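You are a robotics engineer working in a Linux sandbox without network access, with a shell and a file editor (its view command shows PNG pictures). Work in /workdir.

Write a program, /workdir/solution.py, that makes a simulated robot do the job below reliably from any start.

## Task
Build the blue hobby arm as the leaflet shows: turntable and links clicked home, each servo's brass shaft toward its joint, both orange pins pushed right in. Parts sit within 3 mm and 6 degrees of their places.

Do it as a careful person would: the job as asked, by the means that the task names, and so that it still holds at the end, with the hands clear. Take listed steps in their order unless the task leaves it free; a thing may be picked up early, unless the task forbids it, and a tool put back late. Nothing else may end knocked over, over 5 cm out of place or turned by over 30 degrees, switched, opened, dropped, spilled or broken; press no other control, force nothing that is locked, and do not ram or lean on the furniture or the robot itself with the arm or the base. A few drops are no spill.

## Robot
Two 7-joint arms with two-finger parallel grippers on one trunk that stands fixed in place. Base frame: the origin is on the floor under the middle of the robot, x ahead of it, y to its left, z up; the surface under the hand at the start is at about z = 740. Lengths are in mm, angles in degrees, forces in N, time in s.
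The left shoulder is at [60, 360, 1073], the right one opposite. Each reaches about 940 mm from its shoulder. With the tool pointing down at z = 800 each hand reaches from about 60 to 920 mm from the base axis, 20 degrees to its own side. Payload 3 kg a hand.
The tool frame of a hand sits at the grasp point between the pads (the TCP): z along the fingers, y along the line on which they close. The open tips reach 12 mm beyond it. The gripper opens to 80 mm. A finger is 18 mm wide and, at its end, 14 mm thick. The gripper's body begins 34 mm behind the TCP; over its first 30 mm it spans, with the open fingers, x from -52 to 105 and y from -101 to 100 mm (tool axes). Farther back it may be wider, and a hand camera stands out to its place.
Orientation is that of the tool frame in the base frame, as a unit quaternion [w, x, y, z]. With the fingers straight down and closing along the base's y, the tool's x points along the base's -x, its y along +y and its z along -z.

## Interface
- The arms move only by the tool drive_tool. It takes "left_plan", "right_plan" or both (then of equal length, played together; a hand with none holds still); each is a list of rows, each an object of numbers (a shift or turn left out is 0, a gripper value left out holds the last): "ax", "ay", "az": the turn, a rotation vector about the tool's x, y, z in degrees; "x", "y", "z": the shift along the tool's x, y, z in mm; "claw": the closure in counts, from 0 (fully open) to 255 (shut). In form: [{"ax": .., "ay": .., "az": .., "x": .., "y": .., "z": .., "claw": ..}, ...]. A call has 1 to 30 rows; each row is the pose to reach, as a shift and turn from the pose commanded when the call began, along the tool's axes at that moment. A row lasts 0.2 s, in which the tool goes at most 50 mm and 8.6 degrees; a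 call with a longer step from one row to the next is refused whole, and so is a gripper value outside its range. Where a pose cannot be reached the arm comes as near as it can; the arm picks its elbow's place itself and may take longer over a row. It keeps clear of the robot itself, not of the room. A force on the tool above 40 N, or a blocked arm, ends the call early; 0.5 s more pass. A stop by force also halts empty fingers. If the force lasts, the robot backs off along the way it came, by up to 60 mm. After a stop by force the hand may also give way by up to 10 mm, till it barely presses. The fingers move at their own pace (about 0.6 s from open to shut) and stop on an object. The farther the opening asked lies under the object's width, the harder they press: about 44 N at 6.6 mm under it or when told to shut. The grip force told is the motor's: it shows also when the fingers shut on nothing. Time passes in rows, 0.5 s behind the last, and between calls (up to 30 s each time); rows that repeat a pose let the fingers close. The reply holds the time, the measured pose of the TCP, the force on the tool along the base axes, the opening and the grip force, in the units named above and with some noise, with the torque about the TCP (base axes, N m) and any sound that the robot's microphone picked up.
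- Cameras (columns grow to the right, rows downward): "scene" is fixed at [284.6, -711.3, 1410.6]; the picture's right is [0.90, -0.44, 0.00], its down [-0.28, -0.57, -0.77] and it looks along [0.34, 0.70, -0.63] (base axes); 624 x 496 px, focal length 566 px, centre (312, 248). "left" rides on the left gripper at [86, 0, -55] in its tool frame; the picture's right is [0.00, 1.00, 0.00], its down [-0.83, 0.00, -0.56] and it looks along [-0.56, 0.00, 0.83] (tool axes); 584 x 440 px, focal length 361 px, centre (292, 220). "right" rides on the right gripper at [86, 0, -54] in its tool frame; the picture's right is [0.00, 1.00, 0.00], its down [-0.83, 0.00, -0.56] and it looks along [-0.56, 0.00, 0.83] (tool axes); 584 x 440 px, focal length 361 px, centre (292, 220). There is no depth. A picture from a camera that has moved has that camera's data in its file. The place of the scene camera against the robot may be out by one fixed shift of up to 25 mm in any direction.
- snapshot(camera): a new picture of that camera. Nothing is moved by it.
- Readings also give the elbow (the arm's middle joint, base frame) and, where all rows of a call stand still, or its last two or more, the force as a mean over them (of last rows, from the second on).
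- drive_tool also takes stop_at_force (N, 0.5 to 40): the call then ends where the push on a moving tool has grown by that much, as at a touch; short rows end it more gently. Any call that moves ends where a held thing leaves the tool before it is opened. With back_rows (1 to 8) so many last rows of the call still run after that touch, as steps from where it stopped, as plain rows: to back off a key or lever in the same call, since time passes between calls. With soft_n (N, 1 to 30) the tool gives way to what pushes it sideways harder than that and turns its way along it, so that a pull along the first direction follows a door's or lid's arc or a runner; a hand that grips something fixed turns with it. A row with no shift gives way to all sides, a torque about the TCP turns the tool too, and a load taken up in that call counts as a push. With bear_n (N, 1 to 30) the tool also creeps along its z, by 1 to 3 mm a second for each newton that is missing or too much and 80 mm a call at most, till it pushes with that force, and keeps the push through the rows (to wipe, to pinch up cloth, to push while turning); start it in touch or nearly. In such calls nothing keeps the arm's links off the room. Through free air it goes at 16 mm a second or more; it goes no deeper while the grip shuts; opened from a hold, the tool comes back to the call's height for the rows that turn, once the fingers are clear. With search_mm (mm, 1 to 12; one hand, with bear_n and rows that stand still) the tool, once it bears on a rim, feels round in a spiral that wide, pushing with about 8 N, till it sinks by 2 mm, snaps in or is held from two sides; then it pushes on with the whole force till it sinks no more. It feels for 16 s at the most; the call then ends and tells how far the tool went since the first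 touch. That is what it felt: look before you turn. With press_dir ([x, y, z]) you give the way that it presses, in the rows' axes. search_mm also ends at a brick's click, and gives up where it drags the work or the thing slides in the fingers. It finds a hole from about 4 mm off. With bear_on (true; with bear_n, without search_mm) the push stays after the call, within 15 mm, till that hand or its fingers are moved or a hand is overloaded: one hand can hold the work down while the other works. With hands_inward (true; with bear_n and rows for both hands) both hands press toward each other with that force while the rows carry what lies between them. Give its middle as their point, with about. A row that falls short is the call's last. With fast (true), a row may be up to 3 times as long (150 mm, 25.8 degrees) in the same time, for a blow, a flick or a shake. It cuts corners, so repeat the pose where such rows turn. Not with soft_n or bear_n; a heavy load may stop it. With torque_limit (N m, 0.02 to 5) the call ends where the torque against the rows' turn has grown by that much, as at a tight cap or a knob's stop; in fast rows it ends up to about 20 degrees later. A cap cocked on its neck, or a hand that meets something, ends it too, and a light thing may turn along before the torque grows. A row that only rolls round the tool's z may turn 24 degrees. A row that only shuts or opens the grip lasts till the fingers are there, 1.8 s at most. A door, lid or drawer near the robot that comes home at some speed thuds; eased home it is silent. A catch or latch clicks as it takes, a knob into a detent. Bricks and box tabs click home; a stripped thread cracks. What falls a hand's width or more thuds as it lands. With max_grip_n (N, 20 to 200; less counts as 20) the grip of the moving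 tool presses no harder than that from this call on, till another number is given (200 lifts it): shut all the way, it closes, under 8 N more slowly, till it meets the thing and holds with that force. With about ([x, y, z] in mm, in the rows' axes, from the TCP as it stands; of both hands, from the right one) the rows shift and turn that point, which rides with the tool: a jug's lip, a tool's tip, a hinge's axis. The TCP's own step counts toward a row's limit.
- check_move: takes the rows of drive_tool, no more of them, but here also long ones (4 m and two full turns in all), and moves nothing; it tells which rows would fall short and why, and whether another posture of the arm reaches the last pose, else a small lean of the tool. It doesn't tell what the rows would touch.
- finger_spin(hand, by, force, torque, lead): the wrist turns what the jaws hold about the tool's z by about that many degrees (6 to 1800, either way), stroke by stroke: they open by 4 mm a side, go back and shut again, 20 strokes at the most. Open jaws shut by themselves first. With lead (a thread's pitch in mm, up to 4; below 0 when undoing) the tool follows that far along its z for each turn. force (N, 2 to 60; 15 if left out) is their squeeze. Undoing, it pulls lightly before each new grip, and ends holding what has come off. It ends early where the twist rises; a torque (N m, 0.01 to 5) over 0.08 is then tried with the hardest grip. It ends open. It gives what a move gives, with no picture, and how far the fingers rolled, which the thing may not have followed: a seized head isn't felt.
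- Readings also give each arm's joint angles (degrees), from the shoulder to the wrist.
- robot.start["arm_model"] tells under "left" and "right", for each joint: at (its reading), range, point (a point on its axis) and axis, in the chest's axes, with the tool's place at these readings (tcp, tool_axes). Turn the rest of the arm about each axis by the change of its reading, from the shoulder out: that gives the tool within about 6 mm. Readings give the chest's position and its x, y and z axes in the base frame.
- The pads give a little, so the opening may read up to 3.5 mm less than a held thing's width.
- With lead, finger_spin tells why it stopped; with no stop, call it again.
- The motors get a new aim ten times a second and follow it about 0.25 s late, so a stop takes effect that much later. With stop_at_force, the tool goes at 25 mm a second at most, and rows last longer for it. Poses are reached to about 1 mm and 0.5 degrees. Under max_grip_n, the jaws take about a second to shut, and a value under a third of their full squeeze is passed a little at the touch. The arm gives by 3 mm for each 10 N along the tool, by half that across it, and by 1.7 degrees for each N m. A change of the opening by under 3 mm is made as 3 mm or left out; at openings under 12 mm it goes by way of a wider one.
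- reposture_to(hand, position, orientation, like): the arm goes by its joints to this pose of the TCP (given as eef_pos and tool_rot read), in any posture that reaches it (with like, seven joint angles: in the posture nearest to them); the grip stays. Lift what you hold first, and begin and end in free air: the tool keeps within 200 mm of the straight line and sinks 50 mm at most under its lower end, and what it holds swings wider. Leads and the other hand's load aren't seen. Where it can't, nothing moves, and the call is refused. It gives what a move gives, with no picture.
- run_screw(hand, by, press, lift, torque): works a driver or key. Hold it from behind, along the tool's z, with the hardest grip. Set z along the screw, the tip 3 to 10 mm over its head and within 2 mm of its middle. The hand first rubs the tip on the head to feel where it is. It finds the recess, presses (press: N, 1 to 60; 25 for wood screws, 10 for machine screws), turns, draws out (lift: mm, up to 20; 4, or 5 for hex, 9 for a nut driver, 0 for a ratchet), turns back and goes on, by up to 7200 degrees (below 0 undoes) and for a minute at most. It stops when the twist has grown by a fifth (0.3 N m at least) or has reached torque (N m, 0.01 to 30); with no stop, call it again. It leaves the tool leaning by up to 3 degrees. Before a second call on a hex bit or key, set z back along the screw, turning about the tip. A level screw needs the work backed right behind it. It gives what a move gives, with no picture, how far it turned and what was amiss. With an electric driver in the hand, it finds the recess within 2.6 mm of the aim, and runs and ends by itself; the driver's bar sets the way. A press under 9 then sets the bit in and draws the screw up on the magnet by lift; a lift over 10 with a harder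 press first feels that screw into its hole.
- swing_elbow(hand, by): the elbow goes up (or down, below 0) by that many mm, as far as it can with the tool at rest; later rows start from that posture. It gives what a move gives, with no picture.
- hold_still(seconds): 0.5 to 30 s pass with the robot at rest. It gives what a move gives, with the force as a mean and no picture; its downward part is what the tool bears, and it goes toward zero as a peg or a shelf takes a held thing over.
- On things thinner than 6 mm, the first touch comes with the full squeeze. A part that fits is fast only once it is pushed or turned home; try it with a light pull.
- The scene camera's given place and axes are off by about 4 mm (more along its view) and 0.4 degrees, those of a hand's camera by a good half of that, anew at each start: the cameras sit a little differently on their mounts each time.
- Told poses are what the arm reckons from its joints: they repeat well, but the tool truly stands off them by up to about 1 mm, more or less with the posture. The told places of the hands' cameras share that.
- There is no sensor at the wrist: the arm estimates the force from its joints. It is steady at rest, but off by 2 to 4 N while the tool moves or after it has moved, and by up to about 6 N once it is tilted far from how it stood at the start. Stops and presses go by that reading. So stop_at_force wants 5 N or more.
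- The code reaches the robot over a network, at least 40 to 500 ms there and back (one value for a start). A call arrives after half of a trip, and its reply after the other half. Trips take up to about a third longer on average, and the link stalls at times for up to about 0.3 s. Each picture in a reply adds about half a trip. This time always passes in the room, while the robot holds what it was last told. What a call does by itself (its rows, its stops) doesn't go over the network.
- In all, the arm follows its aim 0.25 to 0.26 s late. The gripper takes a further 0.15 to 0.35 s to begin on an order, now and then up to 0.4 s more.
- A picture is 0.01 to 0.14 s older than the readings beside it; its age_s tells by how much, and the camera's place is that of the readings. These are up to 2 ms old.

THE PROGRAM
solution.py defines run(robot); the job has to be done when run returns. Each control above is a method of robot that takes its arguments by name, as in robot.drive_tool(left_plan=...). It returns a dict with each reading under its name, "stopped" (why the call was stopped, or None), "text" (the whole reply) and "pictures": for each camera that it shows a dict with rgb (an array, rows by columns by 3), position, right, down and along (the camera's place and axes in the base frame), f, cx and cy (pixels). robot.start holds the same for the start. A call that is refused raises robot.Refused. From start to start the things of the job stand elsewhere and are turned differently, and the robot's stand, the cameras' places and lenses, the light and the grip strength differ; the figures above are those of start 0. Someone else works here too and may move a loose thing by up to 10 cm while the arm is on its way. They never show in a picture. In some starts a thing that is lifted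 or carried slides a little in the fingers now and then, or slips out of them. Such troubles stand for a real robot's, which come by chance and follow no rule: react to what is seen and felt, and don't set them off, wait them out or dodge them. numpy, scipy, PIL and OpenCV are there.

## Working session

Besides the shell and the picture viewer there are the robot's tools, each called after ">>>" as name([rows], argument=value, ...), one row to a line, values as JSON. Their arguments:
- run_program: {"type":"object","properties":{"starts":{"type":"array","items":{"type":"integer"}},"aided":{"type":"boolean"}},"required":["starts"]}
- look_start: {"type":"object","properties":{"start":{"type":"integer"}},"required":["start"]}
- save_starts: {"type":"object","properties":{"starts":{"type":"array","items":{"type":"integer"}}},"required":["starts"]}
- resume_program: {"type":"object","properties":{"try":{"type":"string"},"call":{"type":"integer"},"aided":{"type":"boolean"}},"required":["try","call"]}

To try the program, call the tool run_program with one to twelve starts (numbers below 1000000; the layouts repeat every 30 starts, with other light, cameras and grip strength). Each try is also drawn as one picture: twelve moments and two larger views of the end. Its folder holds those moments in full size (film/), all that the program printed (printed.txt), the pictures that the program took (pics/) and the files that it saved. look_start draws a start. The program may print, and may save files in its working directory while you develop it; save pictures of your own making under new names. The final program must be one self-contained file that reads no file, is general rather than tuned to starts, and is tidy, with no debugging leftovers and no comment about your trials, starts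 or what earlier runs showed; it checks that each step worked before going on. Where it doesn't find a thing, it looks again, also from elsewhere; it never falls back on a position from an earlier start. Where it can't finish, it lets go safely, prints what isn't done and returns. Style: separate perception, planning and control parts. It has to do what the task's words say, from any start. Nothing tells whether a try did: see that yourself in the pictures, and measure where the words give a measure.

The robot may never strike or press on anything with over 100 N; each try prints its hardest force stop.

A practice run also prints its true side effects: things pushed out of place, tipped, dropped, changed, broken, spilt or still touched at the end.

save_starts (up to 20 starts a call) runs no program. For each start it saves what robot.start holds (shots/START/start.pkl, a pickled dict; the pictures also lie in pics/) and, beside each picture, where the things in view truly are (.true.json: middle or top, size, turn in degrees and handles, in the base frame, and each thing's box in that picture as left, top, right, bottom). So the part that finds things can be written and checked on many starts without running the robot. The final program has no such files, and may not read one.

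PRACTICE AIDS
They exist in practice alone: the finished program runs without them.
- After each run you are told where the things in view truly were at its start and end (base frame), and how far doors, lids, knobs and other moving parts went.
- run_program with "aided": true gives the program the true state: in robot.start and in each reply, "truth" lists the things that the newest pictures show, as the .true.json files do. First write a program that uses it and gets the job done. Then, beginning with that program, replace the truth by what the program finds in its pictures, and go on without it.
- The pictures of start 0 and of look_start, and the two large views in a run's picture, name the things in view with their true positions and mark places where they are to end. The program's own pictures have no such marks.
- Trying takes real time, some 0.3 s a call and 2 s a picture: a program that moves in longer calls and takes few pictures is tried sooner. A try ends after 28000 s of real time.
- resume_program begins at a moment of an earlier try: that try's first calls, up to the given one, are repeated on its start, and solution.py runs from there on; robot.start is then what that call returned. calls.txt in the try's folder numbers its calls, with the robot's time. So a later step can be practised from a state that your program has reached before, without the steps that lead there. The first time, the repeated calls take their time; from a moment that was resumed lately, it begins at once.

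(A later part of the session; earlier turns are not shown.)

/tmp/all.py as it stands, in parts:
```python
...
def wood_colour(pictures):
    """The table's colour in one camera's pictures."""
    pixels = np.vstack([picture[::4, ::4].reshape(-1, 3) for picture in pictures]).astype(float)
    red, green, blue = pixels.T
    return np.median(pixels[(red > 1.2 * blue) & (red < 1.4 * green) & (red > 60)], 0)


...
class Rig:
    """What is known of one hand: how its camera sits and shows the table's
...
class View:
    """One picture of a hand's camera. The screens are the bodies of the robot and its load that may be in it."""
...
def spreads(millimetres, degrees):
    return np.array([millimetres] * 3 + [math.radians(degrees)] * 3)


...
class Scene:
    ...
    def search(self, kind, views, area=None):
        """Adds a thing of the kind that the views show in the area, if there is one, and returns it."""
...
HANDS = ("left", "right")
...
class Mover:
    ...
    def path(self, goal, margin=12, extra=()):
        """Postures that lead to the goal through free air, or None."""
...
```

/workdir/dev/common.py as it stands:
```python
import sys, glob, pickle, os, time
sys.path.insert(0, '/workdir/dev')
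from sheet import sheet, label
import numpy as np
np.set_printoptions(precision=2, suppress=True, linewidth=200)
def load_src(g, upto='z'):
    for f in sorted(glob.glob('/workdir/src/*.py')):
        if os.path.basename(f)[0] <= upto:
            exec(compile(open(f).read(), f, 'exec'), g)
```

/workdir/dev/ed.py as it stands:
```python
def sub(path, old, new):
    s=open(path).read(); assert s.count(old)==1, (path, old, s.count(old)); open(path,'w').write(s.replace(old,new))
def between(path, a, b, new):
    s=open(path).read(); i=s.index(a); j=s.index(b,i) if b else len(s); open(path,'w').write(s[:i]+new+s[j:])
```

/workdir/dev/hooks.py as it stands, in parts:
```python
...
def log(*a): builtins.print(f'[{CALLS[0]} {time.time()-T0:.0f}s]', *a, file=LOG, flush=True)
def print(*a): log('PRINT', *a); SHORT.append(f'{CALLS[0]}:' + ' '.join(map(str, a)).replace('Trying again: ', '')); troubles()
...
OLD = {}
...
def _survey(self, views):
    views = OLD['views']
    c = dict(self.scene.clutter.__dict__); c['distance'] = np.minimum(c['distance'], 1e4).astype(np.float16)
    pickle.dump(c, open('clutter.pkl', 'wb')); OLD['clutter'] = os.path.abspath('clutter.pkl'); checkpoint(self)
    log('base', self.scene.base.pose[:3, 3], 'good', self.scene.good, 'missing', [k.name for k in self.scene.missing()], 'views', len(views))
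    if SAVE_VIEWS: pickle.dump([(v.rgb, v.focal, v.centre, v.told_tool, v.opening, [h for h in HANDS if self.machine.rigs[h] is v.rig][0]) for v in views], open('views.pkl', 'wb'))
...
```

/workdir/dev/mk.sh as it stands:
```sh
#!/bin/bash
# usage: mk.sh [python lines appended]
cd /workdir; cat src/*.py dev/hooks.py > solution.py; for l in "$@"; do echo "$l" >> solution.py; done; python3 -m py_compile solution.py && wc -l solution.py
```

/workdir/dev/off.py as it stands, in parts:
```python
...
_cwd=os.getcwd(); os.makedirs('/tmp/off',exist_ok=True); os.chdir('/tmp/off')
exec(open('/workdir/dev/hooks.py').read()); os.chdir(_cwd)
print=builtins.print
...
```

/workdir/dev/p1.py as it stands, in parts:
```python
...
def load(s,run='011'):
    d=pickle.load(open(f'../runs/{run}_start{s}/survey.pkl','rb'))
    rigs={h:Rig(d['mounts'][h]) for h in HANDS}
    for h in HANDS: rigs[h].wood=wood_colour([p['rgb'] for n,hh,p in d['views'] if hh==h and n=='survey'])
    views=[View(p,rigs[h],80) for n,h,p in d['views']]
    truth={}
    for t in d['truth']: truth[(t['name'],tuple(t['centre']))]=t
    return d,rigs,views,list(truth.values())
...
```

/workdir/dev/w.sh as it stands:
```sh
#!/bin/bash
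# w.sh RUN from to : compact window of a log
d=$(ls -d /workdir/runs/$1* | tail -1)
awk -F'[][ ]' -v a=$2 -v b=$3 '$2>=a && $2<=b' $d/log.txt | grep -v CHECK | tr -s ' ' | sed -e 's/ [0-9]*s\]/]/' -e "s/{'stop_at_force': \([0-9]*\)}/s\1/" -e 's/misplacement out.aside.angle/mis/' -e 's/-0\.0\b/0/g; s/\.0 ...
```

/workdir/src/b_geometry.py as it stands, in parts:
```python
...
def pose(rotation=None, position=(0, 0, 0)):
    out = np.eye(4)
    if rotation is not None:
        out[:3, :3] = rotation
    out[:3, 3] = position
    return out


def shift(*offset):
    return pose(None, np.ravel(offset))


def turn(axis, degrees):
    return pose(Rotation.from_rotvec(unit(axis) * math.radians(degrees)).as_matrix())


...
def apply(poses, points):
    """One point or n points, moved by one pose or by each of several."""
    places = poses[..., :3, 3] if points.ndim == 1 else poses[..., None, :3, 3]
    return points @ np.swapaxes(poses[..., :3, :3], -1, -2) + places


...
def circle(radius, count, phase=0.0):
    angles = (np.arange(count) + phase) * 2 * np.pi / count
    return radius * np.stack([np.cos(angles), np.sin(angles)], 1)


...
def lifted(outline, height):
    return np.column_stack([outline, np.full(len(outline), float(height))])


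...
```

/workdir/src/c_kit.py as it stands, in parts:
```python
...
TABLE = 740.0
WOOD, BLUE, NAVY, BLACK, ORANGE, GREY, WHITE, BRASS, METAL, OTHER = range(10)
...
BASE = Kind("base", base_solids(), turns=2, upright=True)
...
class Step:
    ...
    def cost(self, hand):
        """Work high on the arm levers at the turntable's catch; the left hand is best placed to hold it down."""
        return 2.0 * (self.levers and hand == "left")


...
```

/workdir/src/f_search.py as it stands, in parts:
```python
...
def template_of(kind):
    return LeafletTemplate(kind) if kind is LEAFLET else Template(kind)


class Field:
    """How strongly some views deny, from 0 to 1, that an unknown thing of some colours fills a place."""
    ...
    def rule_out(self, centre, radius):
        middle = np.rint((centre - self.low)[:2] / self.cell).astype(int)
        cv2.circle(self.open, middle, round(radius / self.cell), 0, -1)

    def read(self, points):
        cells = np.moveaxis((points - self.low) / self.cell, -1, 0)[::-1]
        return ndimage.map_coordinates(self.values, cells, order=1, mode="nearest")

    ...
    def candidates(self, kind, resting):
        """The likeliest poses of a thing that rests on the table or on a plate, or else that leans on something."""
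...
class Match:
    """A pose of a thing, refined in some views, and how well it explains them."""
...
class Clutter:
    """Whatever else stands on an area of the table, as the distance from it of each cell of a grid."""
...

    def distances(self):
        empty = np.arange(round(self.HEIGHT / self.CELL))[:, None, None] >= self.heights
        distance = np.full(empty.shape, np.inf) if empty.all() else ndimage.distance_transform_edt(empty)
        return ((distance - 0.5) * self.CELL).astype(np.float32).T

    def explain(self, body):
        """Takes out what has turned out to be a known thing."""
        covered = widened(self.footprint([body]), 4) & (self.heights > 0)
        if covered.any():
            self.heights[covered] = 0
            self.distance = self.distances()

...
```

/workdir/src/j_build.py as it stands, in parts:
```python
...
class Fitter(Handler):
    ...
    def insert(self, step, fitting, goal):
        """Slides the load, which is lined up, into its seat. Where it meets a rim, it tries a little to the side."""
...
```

View /workdir/m.png

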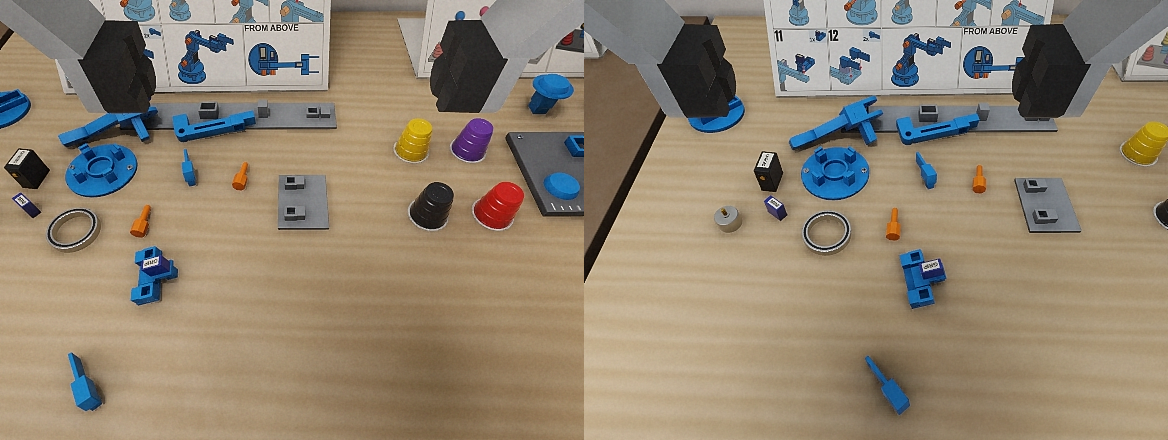

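```bash
cd /workdir/dev; export OMP_NUM_THREADS=1 OPENBLAS_NUM_THREADS=1; cat > replay.py <<'E'
"""Views rebuilt from the pictures of a run."""
from common import *
load_src(globals())
import json
from PIL import Image
def pic(path):
    d=json.load(open(path[:-4]+'.json')); d['rgb']=np.array(Image.open(path).convert('RGB')); return d
def views_of(run, upto):
    files=sorted(glob.glob(f'/workdir/runs/{run}/pics/*_left.png')+glob.glob(f'/workdir/runs/{run}/pics/*_right.png'), key=lambda p:int(os.path.basename(p).split('_')[0]))
    a=math.atan2(0.56,0.83)
    mount=pose(np.array([[0,1,0],[-math.cos(a),0,-math.sin(a)],[-math.sin(a),0,math.cos(a)]]).T,(86,0,-54.5))
    rigs={h:Rig(mount.copy()) for h in HANDS}; views=[]
    for f in files:
        n,h=os.path.basename(f)[:-4].split('_')
        if 0<int(n)<=upto: views.append(View(pic(f),rigs[h],80)); views[-1].n=int(n)
    for r in rigs.values(): r.wood=wood_colour([v.rgb for v in views if v.rig is r][:1])
    return views
E
cat > b1.py <<'E'
from replay import *
for run in sys.argv[1:]:
    views=views_of(run,12)[:2]
    field = Field(views, [BLUE], [], (300, -500, TABLE), np.array([1000, 400, TABLE + 30]), 2.5)
    c=field.candidates(BASE, True); print(run,[v.n for v in views])
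    costs=field.cost(template_of(BASE),c)
    for g,k in zip(c,costs):
        m=Match(BASE, shift(g[:3, 3]) @ turn(Z, -90), views, [], reach=5, wobble=spreads(2, 0.4))
        print('  ',g[:2,3].round(),round(k,3),m.pose[:2,3].round(1),'yaw',round(math.degrees(math.atan2(m.pose[1,0],m.pose[0,0]))),'sup %.2f like %.2f n %d merit %.1f'%(m.support,m.likeness,m.lines,m.merit))
E
python3 b1.py 041_start31 041_start32 041_start34
```

```text
041_start31 [4, 9]
   [797. 216.] 0.367 [795.  214.5] yaw -85 sup 0.51 like 0.56 n 111 merit 1.7
   [794. 213.] 0.369 [793.  212.5] yaw -84 sup 0.52 like 0.53 n 124 merit 1.8
   [797. 216.] 0.371 [795.  214.5] yaw -85 sup 0.53 like 0.56 n 114 merit 1.9
   [793. 213.] 0.374 [792.6 212.4] yaw -85 sup 0.54 like 0.58 n 124 merit 2.1
   [795. 215.] 0.378 [794.8 214.4] yaw -85 sup 0.52 like 0.56 n 111 merit 1.8
   [794. 213.] 0.378 [794.9 214.5] yaw -85 sup 0.51 like 0.56 n 114 merit 1.7
   [793. 215.] 0.379 [792.9 212.4] yaw -86 sup 0.54 like 0.58 n 122 merit 2.1
   [794. 213.] 0.384 [793.1 212.3] yaw -85 sup 0.53 like 0.58 n 124 merit 2.0
   [796. 214.] 0.384 [795.  214.5] yaw -85 sup 0.52 like 0.56 n 115 merit 1.8
   [792. 214.] 0.384 [793.2 212.6] yaw -84 sup 0.53 like 0.55 n 124 merit 1.9
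041_start32 [3, 8]
   [728.  67.] 0.29 [721.1  67.6] yaw -90 sup 0.41 like 0.66 n 484 merit 2.1
   [728.  66.] 0.292 [726.9  64.1] yaw -91 sup 0.41 like 0.68 n 472 merit 2.1
   [728.  67.] 0.298 [723.1  68.3] yaw -90 sup 0.54 like 0.68 n 483 merit 4.7
   [728.  66.] 0.302 [723.9  68.5] yaw -90 sup 0.45 like 0.72 n 485 merit 3.1
   [728.  67.] 0.309 [726.7  64.3] yaw -92 sup 0.39 like 0.68 n 471 merit 1.7
   [728.  68.] 0.313 [721.2  67.7] yaw -90 sup 0.42 like 0.65 n 486 merit 2.2
   [727.  67.] 0.317 [723.   68.3] yaw -90 sup 0.54 like 0.68 n 485 merit 4.6
   [727.  66.] 0.317 [723.8  68.5] yaw -90 sup 0.47 like 0.72 n 485 merit 3.5
   [729.  65.] 0.32 [726.9  63.7] yaw -90 sup 0.43 like 0.68 n 474 merit 2.6
   [729.  66.] 0.323 [726.8  63.5] yaw -90 sup 0.43 like 0.69 n 473 merit 2.5
041_start34 [3, 9]
   [688. 108.] 0.384 [684.8 106.3] yaw -91 sup 0.29 like 0.64 n 515 merit -0.2
   [678. 109.] 0.4 [677.9 108.4] yaw -89 sup 0.27 like 0.59 n 508 merit -0.5
   [688. 113.] 0.404 [688.  112.4] yaw -91 sup 0.24 like 0.58 n 501 merit -1.1
   [686. 113.] 0.422 [684.4 111.4] yaw -89 sup 0.26 like 0.61 n 501 merit -0.8
   [785. -77.] 0.437 [783.9 -75.4] yaw -89 sup 0.26 like 0.48 n 499 merit -0.7
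   [694. 112.] 0.438 [693.1 110. ] yaw -91 sup 0.25 like 0.56 n 520 merit -0.8
   [685. 117.] 0.439 [684.2 115.5] yaw -89 sup 0.27 like 0.58 n 488 merit -0.5
   [788. -70.] 0.441 [784.4 -67.4] yaw -87 sup 0.26 like 0.57 n 480 merit -0.7
   [696. 110.] 0.441 [693.5 110. ] yaw -90 sup 0.25 like 0.56 n 518 merit -0.9
   [692. 115.] 0.443 [691.5 113.3] yaw -89 sup 0.25 like 0.56 n 505 merit -0.9
```

```bash
cd /workdir/dev; export OMP_NUM_THREADS=1 OPENBLAS_NUM_THREADS=1; cat > b2.py <<'E'
from replay import *
import re
def bases(views):
    field = Field(views, [BLUE], [], (300, -500, TABLE), np.array([1000, 400, TABLE + 30]), 2.5)
    out=[]
    for _ in range(6):
        guesses=field.candidates(BASE, True)
        if not len(guesses): break
        field.rule_out(apply(guesses[0], template_of(BASE).filled[0]), 45)
        spots=guesses[0][:3,3]+lifted(np.vstack([(0,0),circle(5,6)]),0)
        ms=[Match(BASE, shift(s) @ turn(Z, -90), views, [], reach=5, wobble=spreads(2, 0.4)) for s in spots]
        out.append(max(ms,key=lambda m:m.merit))
    return out
for d in sys.argv[1:]:
    run=os.path.basename(d); views=views_of(run,14)[:2]
    t=re.search(r'base \[(.*?)\]',open(d+'/log.txt').read())
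    truth=np.array(t[1].split(),float)[:2] if t else np.array([670,115.])
    if run=='041_start31': truth=np.array([670,15.])
    t0=time.time(); ms=bases(views)
    print(run,truth.round(),'%.0fs'%(time.time()-t0),' '.join(('*' if np.linalg.norm(m.pose[:2,3]-truth)<10 else '')+'(%.2f %.2f %d %.1f)'%(m.support,m.likeness,m.lines,m.merit) for m in ms if m.merit>0.5 or np.linalg.norm(m.pose[:2,3]-truth)<10),flush=True)
E
python3 b2.py /workdir/runs/041_start* /workdir/runs/039_start{0,3,9} > /tmp/a.txt 2>&1 & python3 b2.py /workdir/runs/040_start* /workdir/runs/039_start{12,15,19,20,21} > /tmp/b.txt 2>&1; wait; cat /tmp/a.txt /tmp/b.txt
```

```text
041_start31 [670.  15.] 3s (0.55 0.56 111 2.0) *(0.85 0.75 642 13.2) (0.34 0.46 500 0.6)
041_start32 [721.  65.] 3s *(0.60 0.70 480 5.9) (0.48 0.64 100 1.5) (0.52 0.56 55 1.2) (0.51 0.76 41 1.3) (0.35 0.63 187 0.6) (0.46 0.78 57 1.2)
041_start34 [670. -34.] 3s *(0.78 0.81 648 12.2)
041_start35 [620.  15.] 2s *(0.55 0.76 655 6.2)
041_start36 [671.  66.] 2s *(0.81 0.83 643 13.3) (0.34 0.62 266 0.5)
041_start37 [670. 115.] 2s *(0.77 0.87 471 11.0) (0.39 0.62 220 1.1)
041_start38 [620.  15.] 3s *(0.73 0.81 655 11.1) (0.37 0.60 264 0.9) (0.34 0.56 513 0.7)
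041_start40 [619. -36.] 3s (0.38 0.60 388 1.2) *(0.61 0.80 781 8.7)
041_start41 [620.  15.] 3s *(0.82 0.86 655 14.1)
041_start43 [620. -35.] 3s (0.35 0.64 527 1.0) *(0.68 0.86 781 11.3)
041_start44 [620.  15.] 3s *(0.78 0.87 655 13.1)
041_start46 [620. -85.] 3s *(0.55 0.80 780 7.0)
039_start0 [670.  16.] 3s (0.33 0.69 403 0.5) *(0.55 0.80 644 6.3)
039_start3 [669.  65.] 3s (0.35 0.57 256 0.7) (0.42 0.56 58 0.7) *(0.81 0.82 643 13.3)
039_start9 [620. -35.] 3s *(0.65 0.84 781 10.1)
040_start21 [670.  64.] 3s *(0.70 0.71 643 9.1) (0.34 0.56 249 0.5) (0.35 0.54 273 0.6)
040_start22 [621.  15.] 3s *(0.82 0.86 656 14.0) (0.33 0.62 429 0.6) (0.37 0.40 244 0.7)
040_start23 [671. -34.] 3s (0.34 0.63 485 0.7) *(0.60 0.71 647 7.1) (0.34 0.49 372 0.6)
040_start24 [621. -35.] 3s *(0.63 0.79 781 9.2)
040_start25 [619.  15.] 3s *(0.79 0.85 655 13.3)
040_start26 [620.  15.] 3s *(0.70 0.78 655 10.0)
040_start27 [620.  15.] 3s *(0.73 0.82 655 11.1)
040_start28 [620.  66.] 3s *(0.60 0.74 653 7.3) (0.37 0.62 256 0.9)
040_start29 [620. -85.] 4s *(0.60 0.77 779 8.1)
039_start12 [671. -35.] 3s (0.33 0.57 497 0.5) *(0.75 0.80 646 11.3) (0.34 0.64 508 0.8) (0.34 0.47 499 0.6)
039_start15 [619. -34.] 3s *(0.63 0.77 781 8.8)
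039_start19 [620. 115.] 3s *(0.71 0.87 540 10.0)
039_start20 [720.  16.] 3s *(0.59 0.73 469 5.8)
039_start21 [670.  64.] 3s (0.36 0.64 245 0.8) *(0.68 0.71 643 8.8) (0.40 0.46 250 1.0)
```

```bash
cd /workdir; python3 - <<'E'
import sys; sys.path.insert(0,'dev')
from ed import *
between('src/f_search.py','    def distances(self):','    def explain(','''    def distances(self):
        levels = np.arange(round(self.HEIGHT / self.CELL), dtype=np.float32)[:, None, None]
        distance = np.full((len(levels), *self.heights.shape), np.inf, np.float32)
        for level in range(self.heights.max()):
            aside = ndimage.distance_transform_edt(self.heights <= level).astype(np.float32)
            np.minimum(distance, np.hypot(aside, np.maximum(levels - level, 0)), out=distance)
        return ((distance - 0.5) * self.CELL).T

''')
sub('dev/hooks.py',"    views = OLD['views']\n","    views = OLD.pop('views')\n")
E
cd dev; export OMP_NUM_THREADS=1 OPENBLAS_NUM_THREADS=1; python3 - <<'E'
from off import *
c=Clutter.__new__(Clutter); c.__dict__=pickle.load(open('/workdir/runs/041_start38/clutter.pkl','rb'))
t=time.time(); d=c.distances(); print(time.time()-t, d.dtype, d.shape, np.abs(d-c.distance).max(), c.heights.dtype, c.heights.max())
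c.heights[:]=0; print(c.distances().min())
E
cd ..; for s in 32 46 38; do dev/lg2.sh 041_start$s | grep -v "^[0-9]* GRAS \(base\|ring\|large\)" | cut -c1-420; done
```

```text
2.188239097595215 float32 (248, 342, 63) 0.125 uint8 41
inf
/workdir/runs/041_start32
56 base [720.52 65.25 740. ] good 0.6490284837918036 missing [] views 24 | 56 crowded [] | (-5.2 217.9 0.6) 
140 GRAS turntable l10 | 148 FIT turntable l10 | (19.7 0.9 0.3) | c1.0/0.5 [-1.4 0.1 6.5] | (1.5 0.3 0.2) | press | 201 STOPsnap|stops so far: 1, t[-0.1 0.0 -1.3] | c6.0/1.8 [-0.3 1.2 -1.0] snap | (0.3 0.1 0.2) | (-36.6 83.0 103.1) 
262 GRAS upper arm l16 | 271 HAND  r0 | 287 FIT upper arm r0 | (59.6 0.5 0.4) | c16.3/0.2 [-0.7 -1.3 5.5] | c16.4/0.3 [-1.6 -1.2 7.5] | c0.1/0.1 [-0.7 -0.5 1.4] | (0.9 0.3 0.6) | press | 386 snap|stops so far: 1, t[-0.3 -3.8 21.9] | c5.8/1.2 [-3.3 -2.8 21.8] snap | (-0.2 0.3 0.3) | (51.5 106.6 14.6) 
405 GRAS joint pin l15 | 417 FIT joint pin l47 | (33.2 0.4 0.4) | c0.3/0.2 [-0.8 -3.2 1.1] | (6.4 0.8 4.0) | press | c0.1/0.3 [-0.3 2.5 1.1] | (0.4 0.5 3.1) | (-134.0 182.3 83.3) 
497 GRAS forearm r28 ROUGH | 506 LAY DOWN | 518 search forearm (([-275., -107., -4.]), ([0.02, 1. , 0. ])) | (-136.3 260.7 158.9) 
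522 GRAS forearm l1 | 532 HAND  r0 | 546 FIT forearm r0 | (58.1 0.4 1.4) | c14.1/0.5 [0.3 -2.8 4.6] | c0.2/0.2 [3.3 0.3 0.4] | (1.4 0.6 0.7) | press | 645 snap|stops so far: 1, t[-3.3 -4.4 19.9] | c6.7/0.2 [-5.3 -2.2 19.1] snap | (0.2 0.4 0.4) | (113.6 148.6 29.7) 
662 GRAS joint pin r0 | 673 FIT joint pin r0 | (33.8 0.3 0.6) | c-0.9/0.0 [-1.0 0.6 -0.4] | (5.0 0.7 3.4) | press | c0.7/0.5 [-3.6 -1.0 -0.5] | (0.4 0.5 2.6) | (-135.1 207.5 79.2) 
755 GRAS small servo r1 | 765 FIT small servo r0 | (34.6 1.2 0.5) | nopoke | c-0.1/0.3 [-1.5 1.4 -1.5] | (0.1 0.2 1.0) | (-151.8 271.2 94.9) 
820 GRAS gripper palm r15 | 827 FIT gripper palm r0 | (27.9 0.3 0.2) | c0.2/0.2 [-0.7 0.2 -1.8] | (0.2 0.5 0.7) | (-164.9 178.8 67.3) 
872 GRAS gripper finger r12 | 879 FIT gripper finger r1 | (24.4 0.1 0.8) | c0.1/0.2 [1.3 1.2 -0.1] | straighten 0.6 | (-0.1 0.6 1.4) | (-164.4 196.0 129.2) 
926 GRAS gripper finger r12 | 938 FIT gripper finger r0 | (24.8 0.9 1.5) | c-0.2/0.5 [2.2 -0.8 1.0] | straighten -0.4 | (0.1 0.3 1.4) | (0.0 0.5 0.6) | (0.5 0.5 3.2) | (0.7 0.4 3.0) | (0.1 0.2 1.8) | (0.4 0.2 2.0) | (0.5 0.6 1.4) | (0.0 0.2 0.8) | 1014 PRINT The arm is built.
/workdir/runs/041_start46
63 base [619.87 -84.89 740. ] good 0.6199652731472259 missing [] views 26 | 63 crowded ['small servo'] 
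67 GRAS small servo r20 | 75 LAY DOWN | 77 STOP[-0.2 0.1 1.3] | (-4.7 123.6 0.6) 
174 GRAS turntable l20 | 182 FIT turntable l20 | (20.5 0.3 0.6) | c1.2/0.5 [-1.6 0.5 6.5] | (1.7 0.1 0.2) | press | 235 snap[-6.2 4.5 21.9] | c6.5/0.6 [-7.1 5.8 21.4] snap | (0.5 0.2 0.3) | (-36.8 120.0 118.2) 
298 GRAS upper arm r1 | 305 FIT upper arm r0 | 306 STOP[-2.9 0.3 0.5] | 306 !! the right arm stopped: stopped (right hand): the held thing left the tool; the commanded p | 307 !! the upper arm slipped out. | 313 search upper arm (([144., 80., 15.]), ([0.01, 1. , 0.08])) | (-77.4 174.6 149.1) 
317 GRAS upper arm r5 | 324 HAND  l0 | 340 FIT upper arm l0 | (60.7 0.5 0.6) | c0.1/0.1 [-0.1 1.2 0.6] | (0.9 0.3 0.3) | press | 424 snap[-5.1 -4.3 21.3] | c5.2/2.2 [-0.7 -4.8 21.3] snap | (-0.2 0.1 0.5) | (-2.7 186.3 34.6) 
436 GRAS joint pin r15 | 443 FIT joint pin r47 | (35.3 0.7 0.8) | c-0.2/0.4 [-0.6 0.3 2.0] | (5.8 0.7 3.6) | press | c0.8/0.4 [-5.9 -0.1 1.1] | (0.3 0.7 3.3) | (-133.5 190.4 76.2) 
522 GRAS forearm r14 | 531 HAND  l10 | 547 FIT forearm l10 | (59.5 0.7 0.6) | nopoke | nopoke | c0.2/0.3 [1.1 -1.0 -0.7] | (1.2 0.2 0.2) | press | 628 snap[-8.4 -3.8 18.1] | c6.3/0.5 [-5.6 -3.9 18.5] snap | (0.0 0.2 0.1) | (-68.1 227.6 6.8) 
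641 GRAS joint pin r15 | 650 FIT joint pin r15 | 656 !! the joint pin has slid in the jaws. | 656 FIT joint pin r13 | (34.1 0.2 0.3) | c0.2/0.6 [-0.5 -1.0 1.0] | (6.4 0.7 3.7) | press | c0.2/1.3 [-1.6 -3.6 -0.2] | (0.3 0.3 2.9) | (-135.3 255.1 30.0) 
739 GRAS small servo r1 | 746 FIT small servo r0 | (36.0 0.5 0.7) | nopoke | c-0.4/0.2 [-1.0 1.0 1.7] | (0.2 0.9 1.0) | (-151.5 179.1 115.2) 
797 GRAS gripper palm r15 | 805 FIT gripper palm r0 | (27.6 0.9 0.4) | c0.1/0.5 [-0.5 -1.7 1.2] | (0.3 0.1 1.0) | (-167.0 181.2 163.4) 
850 GRAS gripper finger r52 | 857 FIT gripper finger r41 | (23.7 0.9 1.2) | c0.3/0.2 [0.8 1.5 1.1] | straighten 0.1 | (-0.1 0.7 1.4) | (-160.9 214.4 71.0) 
901 GRAS gripper finger r18 | 908 FIT gripper finger r0 | (23.4 1.2 0.8) | c0.2/0.7 [-0.9 0.0 -1.0] | straighten 1.0 | (0.3 0.4 1.5) | (0.2 0.5 0.5) | (0.5 0.4 3.2) | (0.6 0.3 3.2) | (0.2 0.8 0.9) | (0.5 0.1 1.2) | (0.2 0.6 1.1) | (0.1 0.5 1.5) | 980 PRINT The arm is built.
/workdir/runs/041_start38
58 base [619.68 15.39 740. ] good 0.6465023813487523 missing [] views 24 | 58 crowded ['upper arm', 'gripper finger'] 
62 GRAS upper arm r8 | 69 LAY DOWN 
78 GRAS gripper finger l2 | 88 LAY DOWN | 90 STOP[-1.4 1.1 -0.8] | (-5.2 95.7 0.5) 
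180 GRAS turntable l0 | 189 FIT turntable l0 | (19.8 0.1 0.5) | c1.6/0.5 [2.2 0.1 6.8] | (1.5 0.4 0.2) | press | 240 snap[-1.5 1.4 18.7] | c5.9/1.4 [-3.4 2.4 19.1] snap | (0.4 0.1 0.3) | (-36.1 138.4 85.0) 
298 GRAS upper arm r14 | 307 FIT upper arm r90 | (60.5 0.5 0.7) | c0.4/0.3 [-0.3 -0.1 6.3] | (1.0 0.4 0.5) | press | 396 snap[-1.1 -6.3 22.4] | c5.9/1.6 [-2.8 -3.7 21.6] snap | (-0.2 0.4 0.8) | (61.4 148.9 1.0) 
415 GRAS joint pin l15 | 425 FIT joint pin l47 | (34.2 0.4 0.6) | c0.2/0.2 [-0.5 -2.4 1.2] | (6.0 0.9 3.7) | press | c0.1/0.7 [0.4 -0.5 0.3] | (0.4 0.8 3.1) | (-130.7 153.1 104.4) 
505 GRAS forearm r2 | 512 HAND  l90 | 528 FIT forearm l90 | (58.2 1.6 0.5) | nopoke | nopoke | c0.2/0.3 [1.7 -2.7 0.3] | (1.3 0.4 0.5) | press | 612 snap[-2.9 -6.4 17.6] | c6.3/0.6 [-3.0 -4.7 17.5] snap | (0.0 0.2 0.2) | (17.5 209.2 3.1) 
628 GRAS joint pin r15 | 637 FIT joint pin r15 | (34.5 0.3 0.2) | c0.0/0.5 [0.2 -1.0 -0.7] | (6.3 1.0 3.9) | press | c-0.0/0.4 [-3.4 0.0 0.8] | (0.3 0.7 2.7) | (-134.8 159.0 93.2) 
722 GRAS small servo r0 | 729 LAY DOWN | 731 STOP[1.9 -0.2 1.3] | (-135.2 218.0 61.2) 
740 GRAS small servo r1 | 751 FIT small servo r0 | (35.1 0.5 0.6) | nopoke | c-0.4/0.5 [-1.7 1.5 2.3] | (0.1 0.9 1.5) | (-151.6 64.2 150.8) 
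801 GRAS gripper palm r25 | 809 FIT gripper palm r20 | (27.7 0.1 0.7) | c-0.3/0.4 [-0.4 -2.2 -0.4] | (0.3 0.4 0.6) | (-164.5 124.9 68.1) 
855 GRAS gripper finger r2 | 862 FIT gripper finger r9 | (23.9 0.4 0.8) | c-0.6/0.4 [1.0 2.0 -0.4] | straighten -0.0 | (-0.1 0.3 0.8) | (-163.9 211.5 60.7) 
908 GRAS gripper finger r12 | 915 FIT gripper finger r0 | (24.2 0.5 1.4) | c-0.1/0.6 [0.2 -1.6 -0.2] | straighten -0.1 | (0.1 0.1 0.6) | (0.0 0.6 0.8) | (0.5 0.6 3.2) | (0.7 0.7 3.0) | (0.2 0.7 0.4) | (0.4 0.4 0.7) | (0.3 0.5 0.7) | (0.2 0.3 0.7) | 993 PRINT The arm is built.
```

```bash
cd /workdir; dev/w.sh 041_start32 178 204; echo; grep "^\[201 " runs/041_start32/log.txt | cut -c1-400; dev/w.sh 041_start38 226 242
```

```text
[181] anchor base sup 0.85 [0.87 0.84] like 0.78 n 626 wob [0.4 0.3] [0 0 0 0 0 0]|[181] mis [1.53 0.31 0.25]|[181] PRESS turntable|[182] l [672.1 30.5 836.7] [-2.1 -1.6 -1.9] w 0|[184] poke left (0 array([710.4 65.  835.2]))|[185] anchor base sup 0.87 [0.87] like 1.00 n 189 wob [0.3] [0 0 0 0 0 0]|[186] l [710 64.3 850.1] [-0.3 -0.7 -0.8] w 0|[187] l [710.6 64.5 843] [-1 -0.4 0.1] w 0|[188] l [710.2 64.7 838.4] [0.2 -1.2 -0.3] w 0|[189] l [710.5 64.7 837.1] [0 -0.9 -0.5] w 0|[190] l [710.5 65.7 836.4] [-0.5 -0.3 -1.5] w 0|[191] l [710.3 64.5 835.7] [-0.5 -0.3 -1] w 0|[192] l [710.1 64.6 835.6] [-0.1 -0.1 1.7] w 0|[193] l [710.5 64.5 835.6] [-1.1 0.3 3.4] w 0|[194] l [710.5 64.7 835.6] [-0.1 -1.1 4.6] w 0|[195] l [710.6 64.6 835.5] [-0.5 0.4 6.4] w 0|[196] l [710.7 64.5 835.5] [-1.5 1 8.3] w 0|[197] l [710.8 64.4 835.5] [-2.5 1.5 10] w 0|[198] l [711.2 64.4 835.1] [-3.8 1.9 13.3] w 0|[199] l [711 64.6 835.1] [-2.8 0.7 14.8] w 0|[200] l [711.7 63.9 834.7] [-3.3 1.7 15.5] w 0|[201] l [711.8 64.4 834.1] [-0.1 0 -1.3] w 9.9 heard: snap|stops so far: 1 the hardest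 at 40 N|stopped in row 3 (left hand): the force on the tool pas|[201] CREEP 6/1.8 [-0.3 1.2 -1] snap|[202] l [712.2 64.2 834.4] [-0.7 0.7 1.3] w 0 stops so far: 1 the hardest at 40 N|[203] l [710 64.6 865.1] [-0.1 -0.9 -1.3] w 0 stops so far: 1 the hardest at 40 N|[204] repos l [704.4 101.4 850.3] [-0.1 0.4 -0.3] w 0 stops so far: 1 the hardest at 40 N

[201 819s]     drive l {} [711.8, 64.4, 834.1] F [-0.1, 0.0, -1.3] w 9.9 heard: snap|stops so far: 1, the hardest at 40 N|stopped in row 3 (left hand): the force on the tool passed its limit at 40 N (the readings are from after the stop); 
[201 819s] CREEP 6.0/1.8 [-0.3, 1.2, -1.0] snap
[226] l [609.5 16.1 843.4] [1.4 -1.7 -1.9] w 0|[227] l [609.6 16.2 838.9] [1.9 -1 -0.4] w 0|[228] l [609.7 16.1 837.4] [1 -1.5 -0.5] w 0|[229] l [609.6 16.2 836] [0.5 -1.1 -0.9] w 0|[230] l [609.8 16.1 835.3] [0.2 -1.5 0.1] w 0|[231] l [609.9 16 835.1] [-0.5 -1 3.1] w 0|[232] l [610.2 15.8 835] [-1.1 -0.6 5.1] w 0|[233] l [610.1 15.8 835] [-0.7 -1.3 6.7] w 0|[234] l [610.2 15.8 834.9] [-1.2 -0.9 8.5] w 0|[235] l [610.2 15.7 834.9] [-1.9 -0.6 10.5] w 0|[236] l [610.2 15.6 835] [-2.8 0 12.5] w 0|[237] l [610.3 15.4 835] [-3.7 0.6 14.5] w 0|[238] l [610.5 15.2 834.7] [-3.5 1.1 16.8] w 0|[239] l [610.7 14.8 834.4] [-2 1.9 18] w 0|[240] l [610.5 15 833.7] [-1.5 1.4 18.7] w 0 heard: snap|[240] CREEP 5.9/1.4 [-3.4 2.4 19.1] snap|[241] l [609 16.1 838.4] [0.7 0.2 -4.2] w 0|[242] l [609.9 16.3 865.1] [-1.1 -0.5 -1.1] w 0
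```

```bash
cd /workdir; rm -rf runs/0[0-2]*/pics runs/03[0-7]*/pics; dev/mk.sh "MAX_TROUBLES=20"
```

```text
2876 solution.py
```

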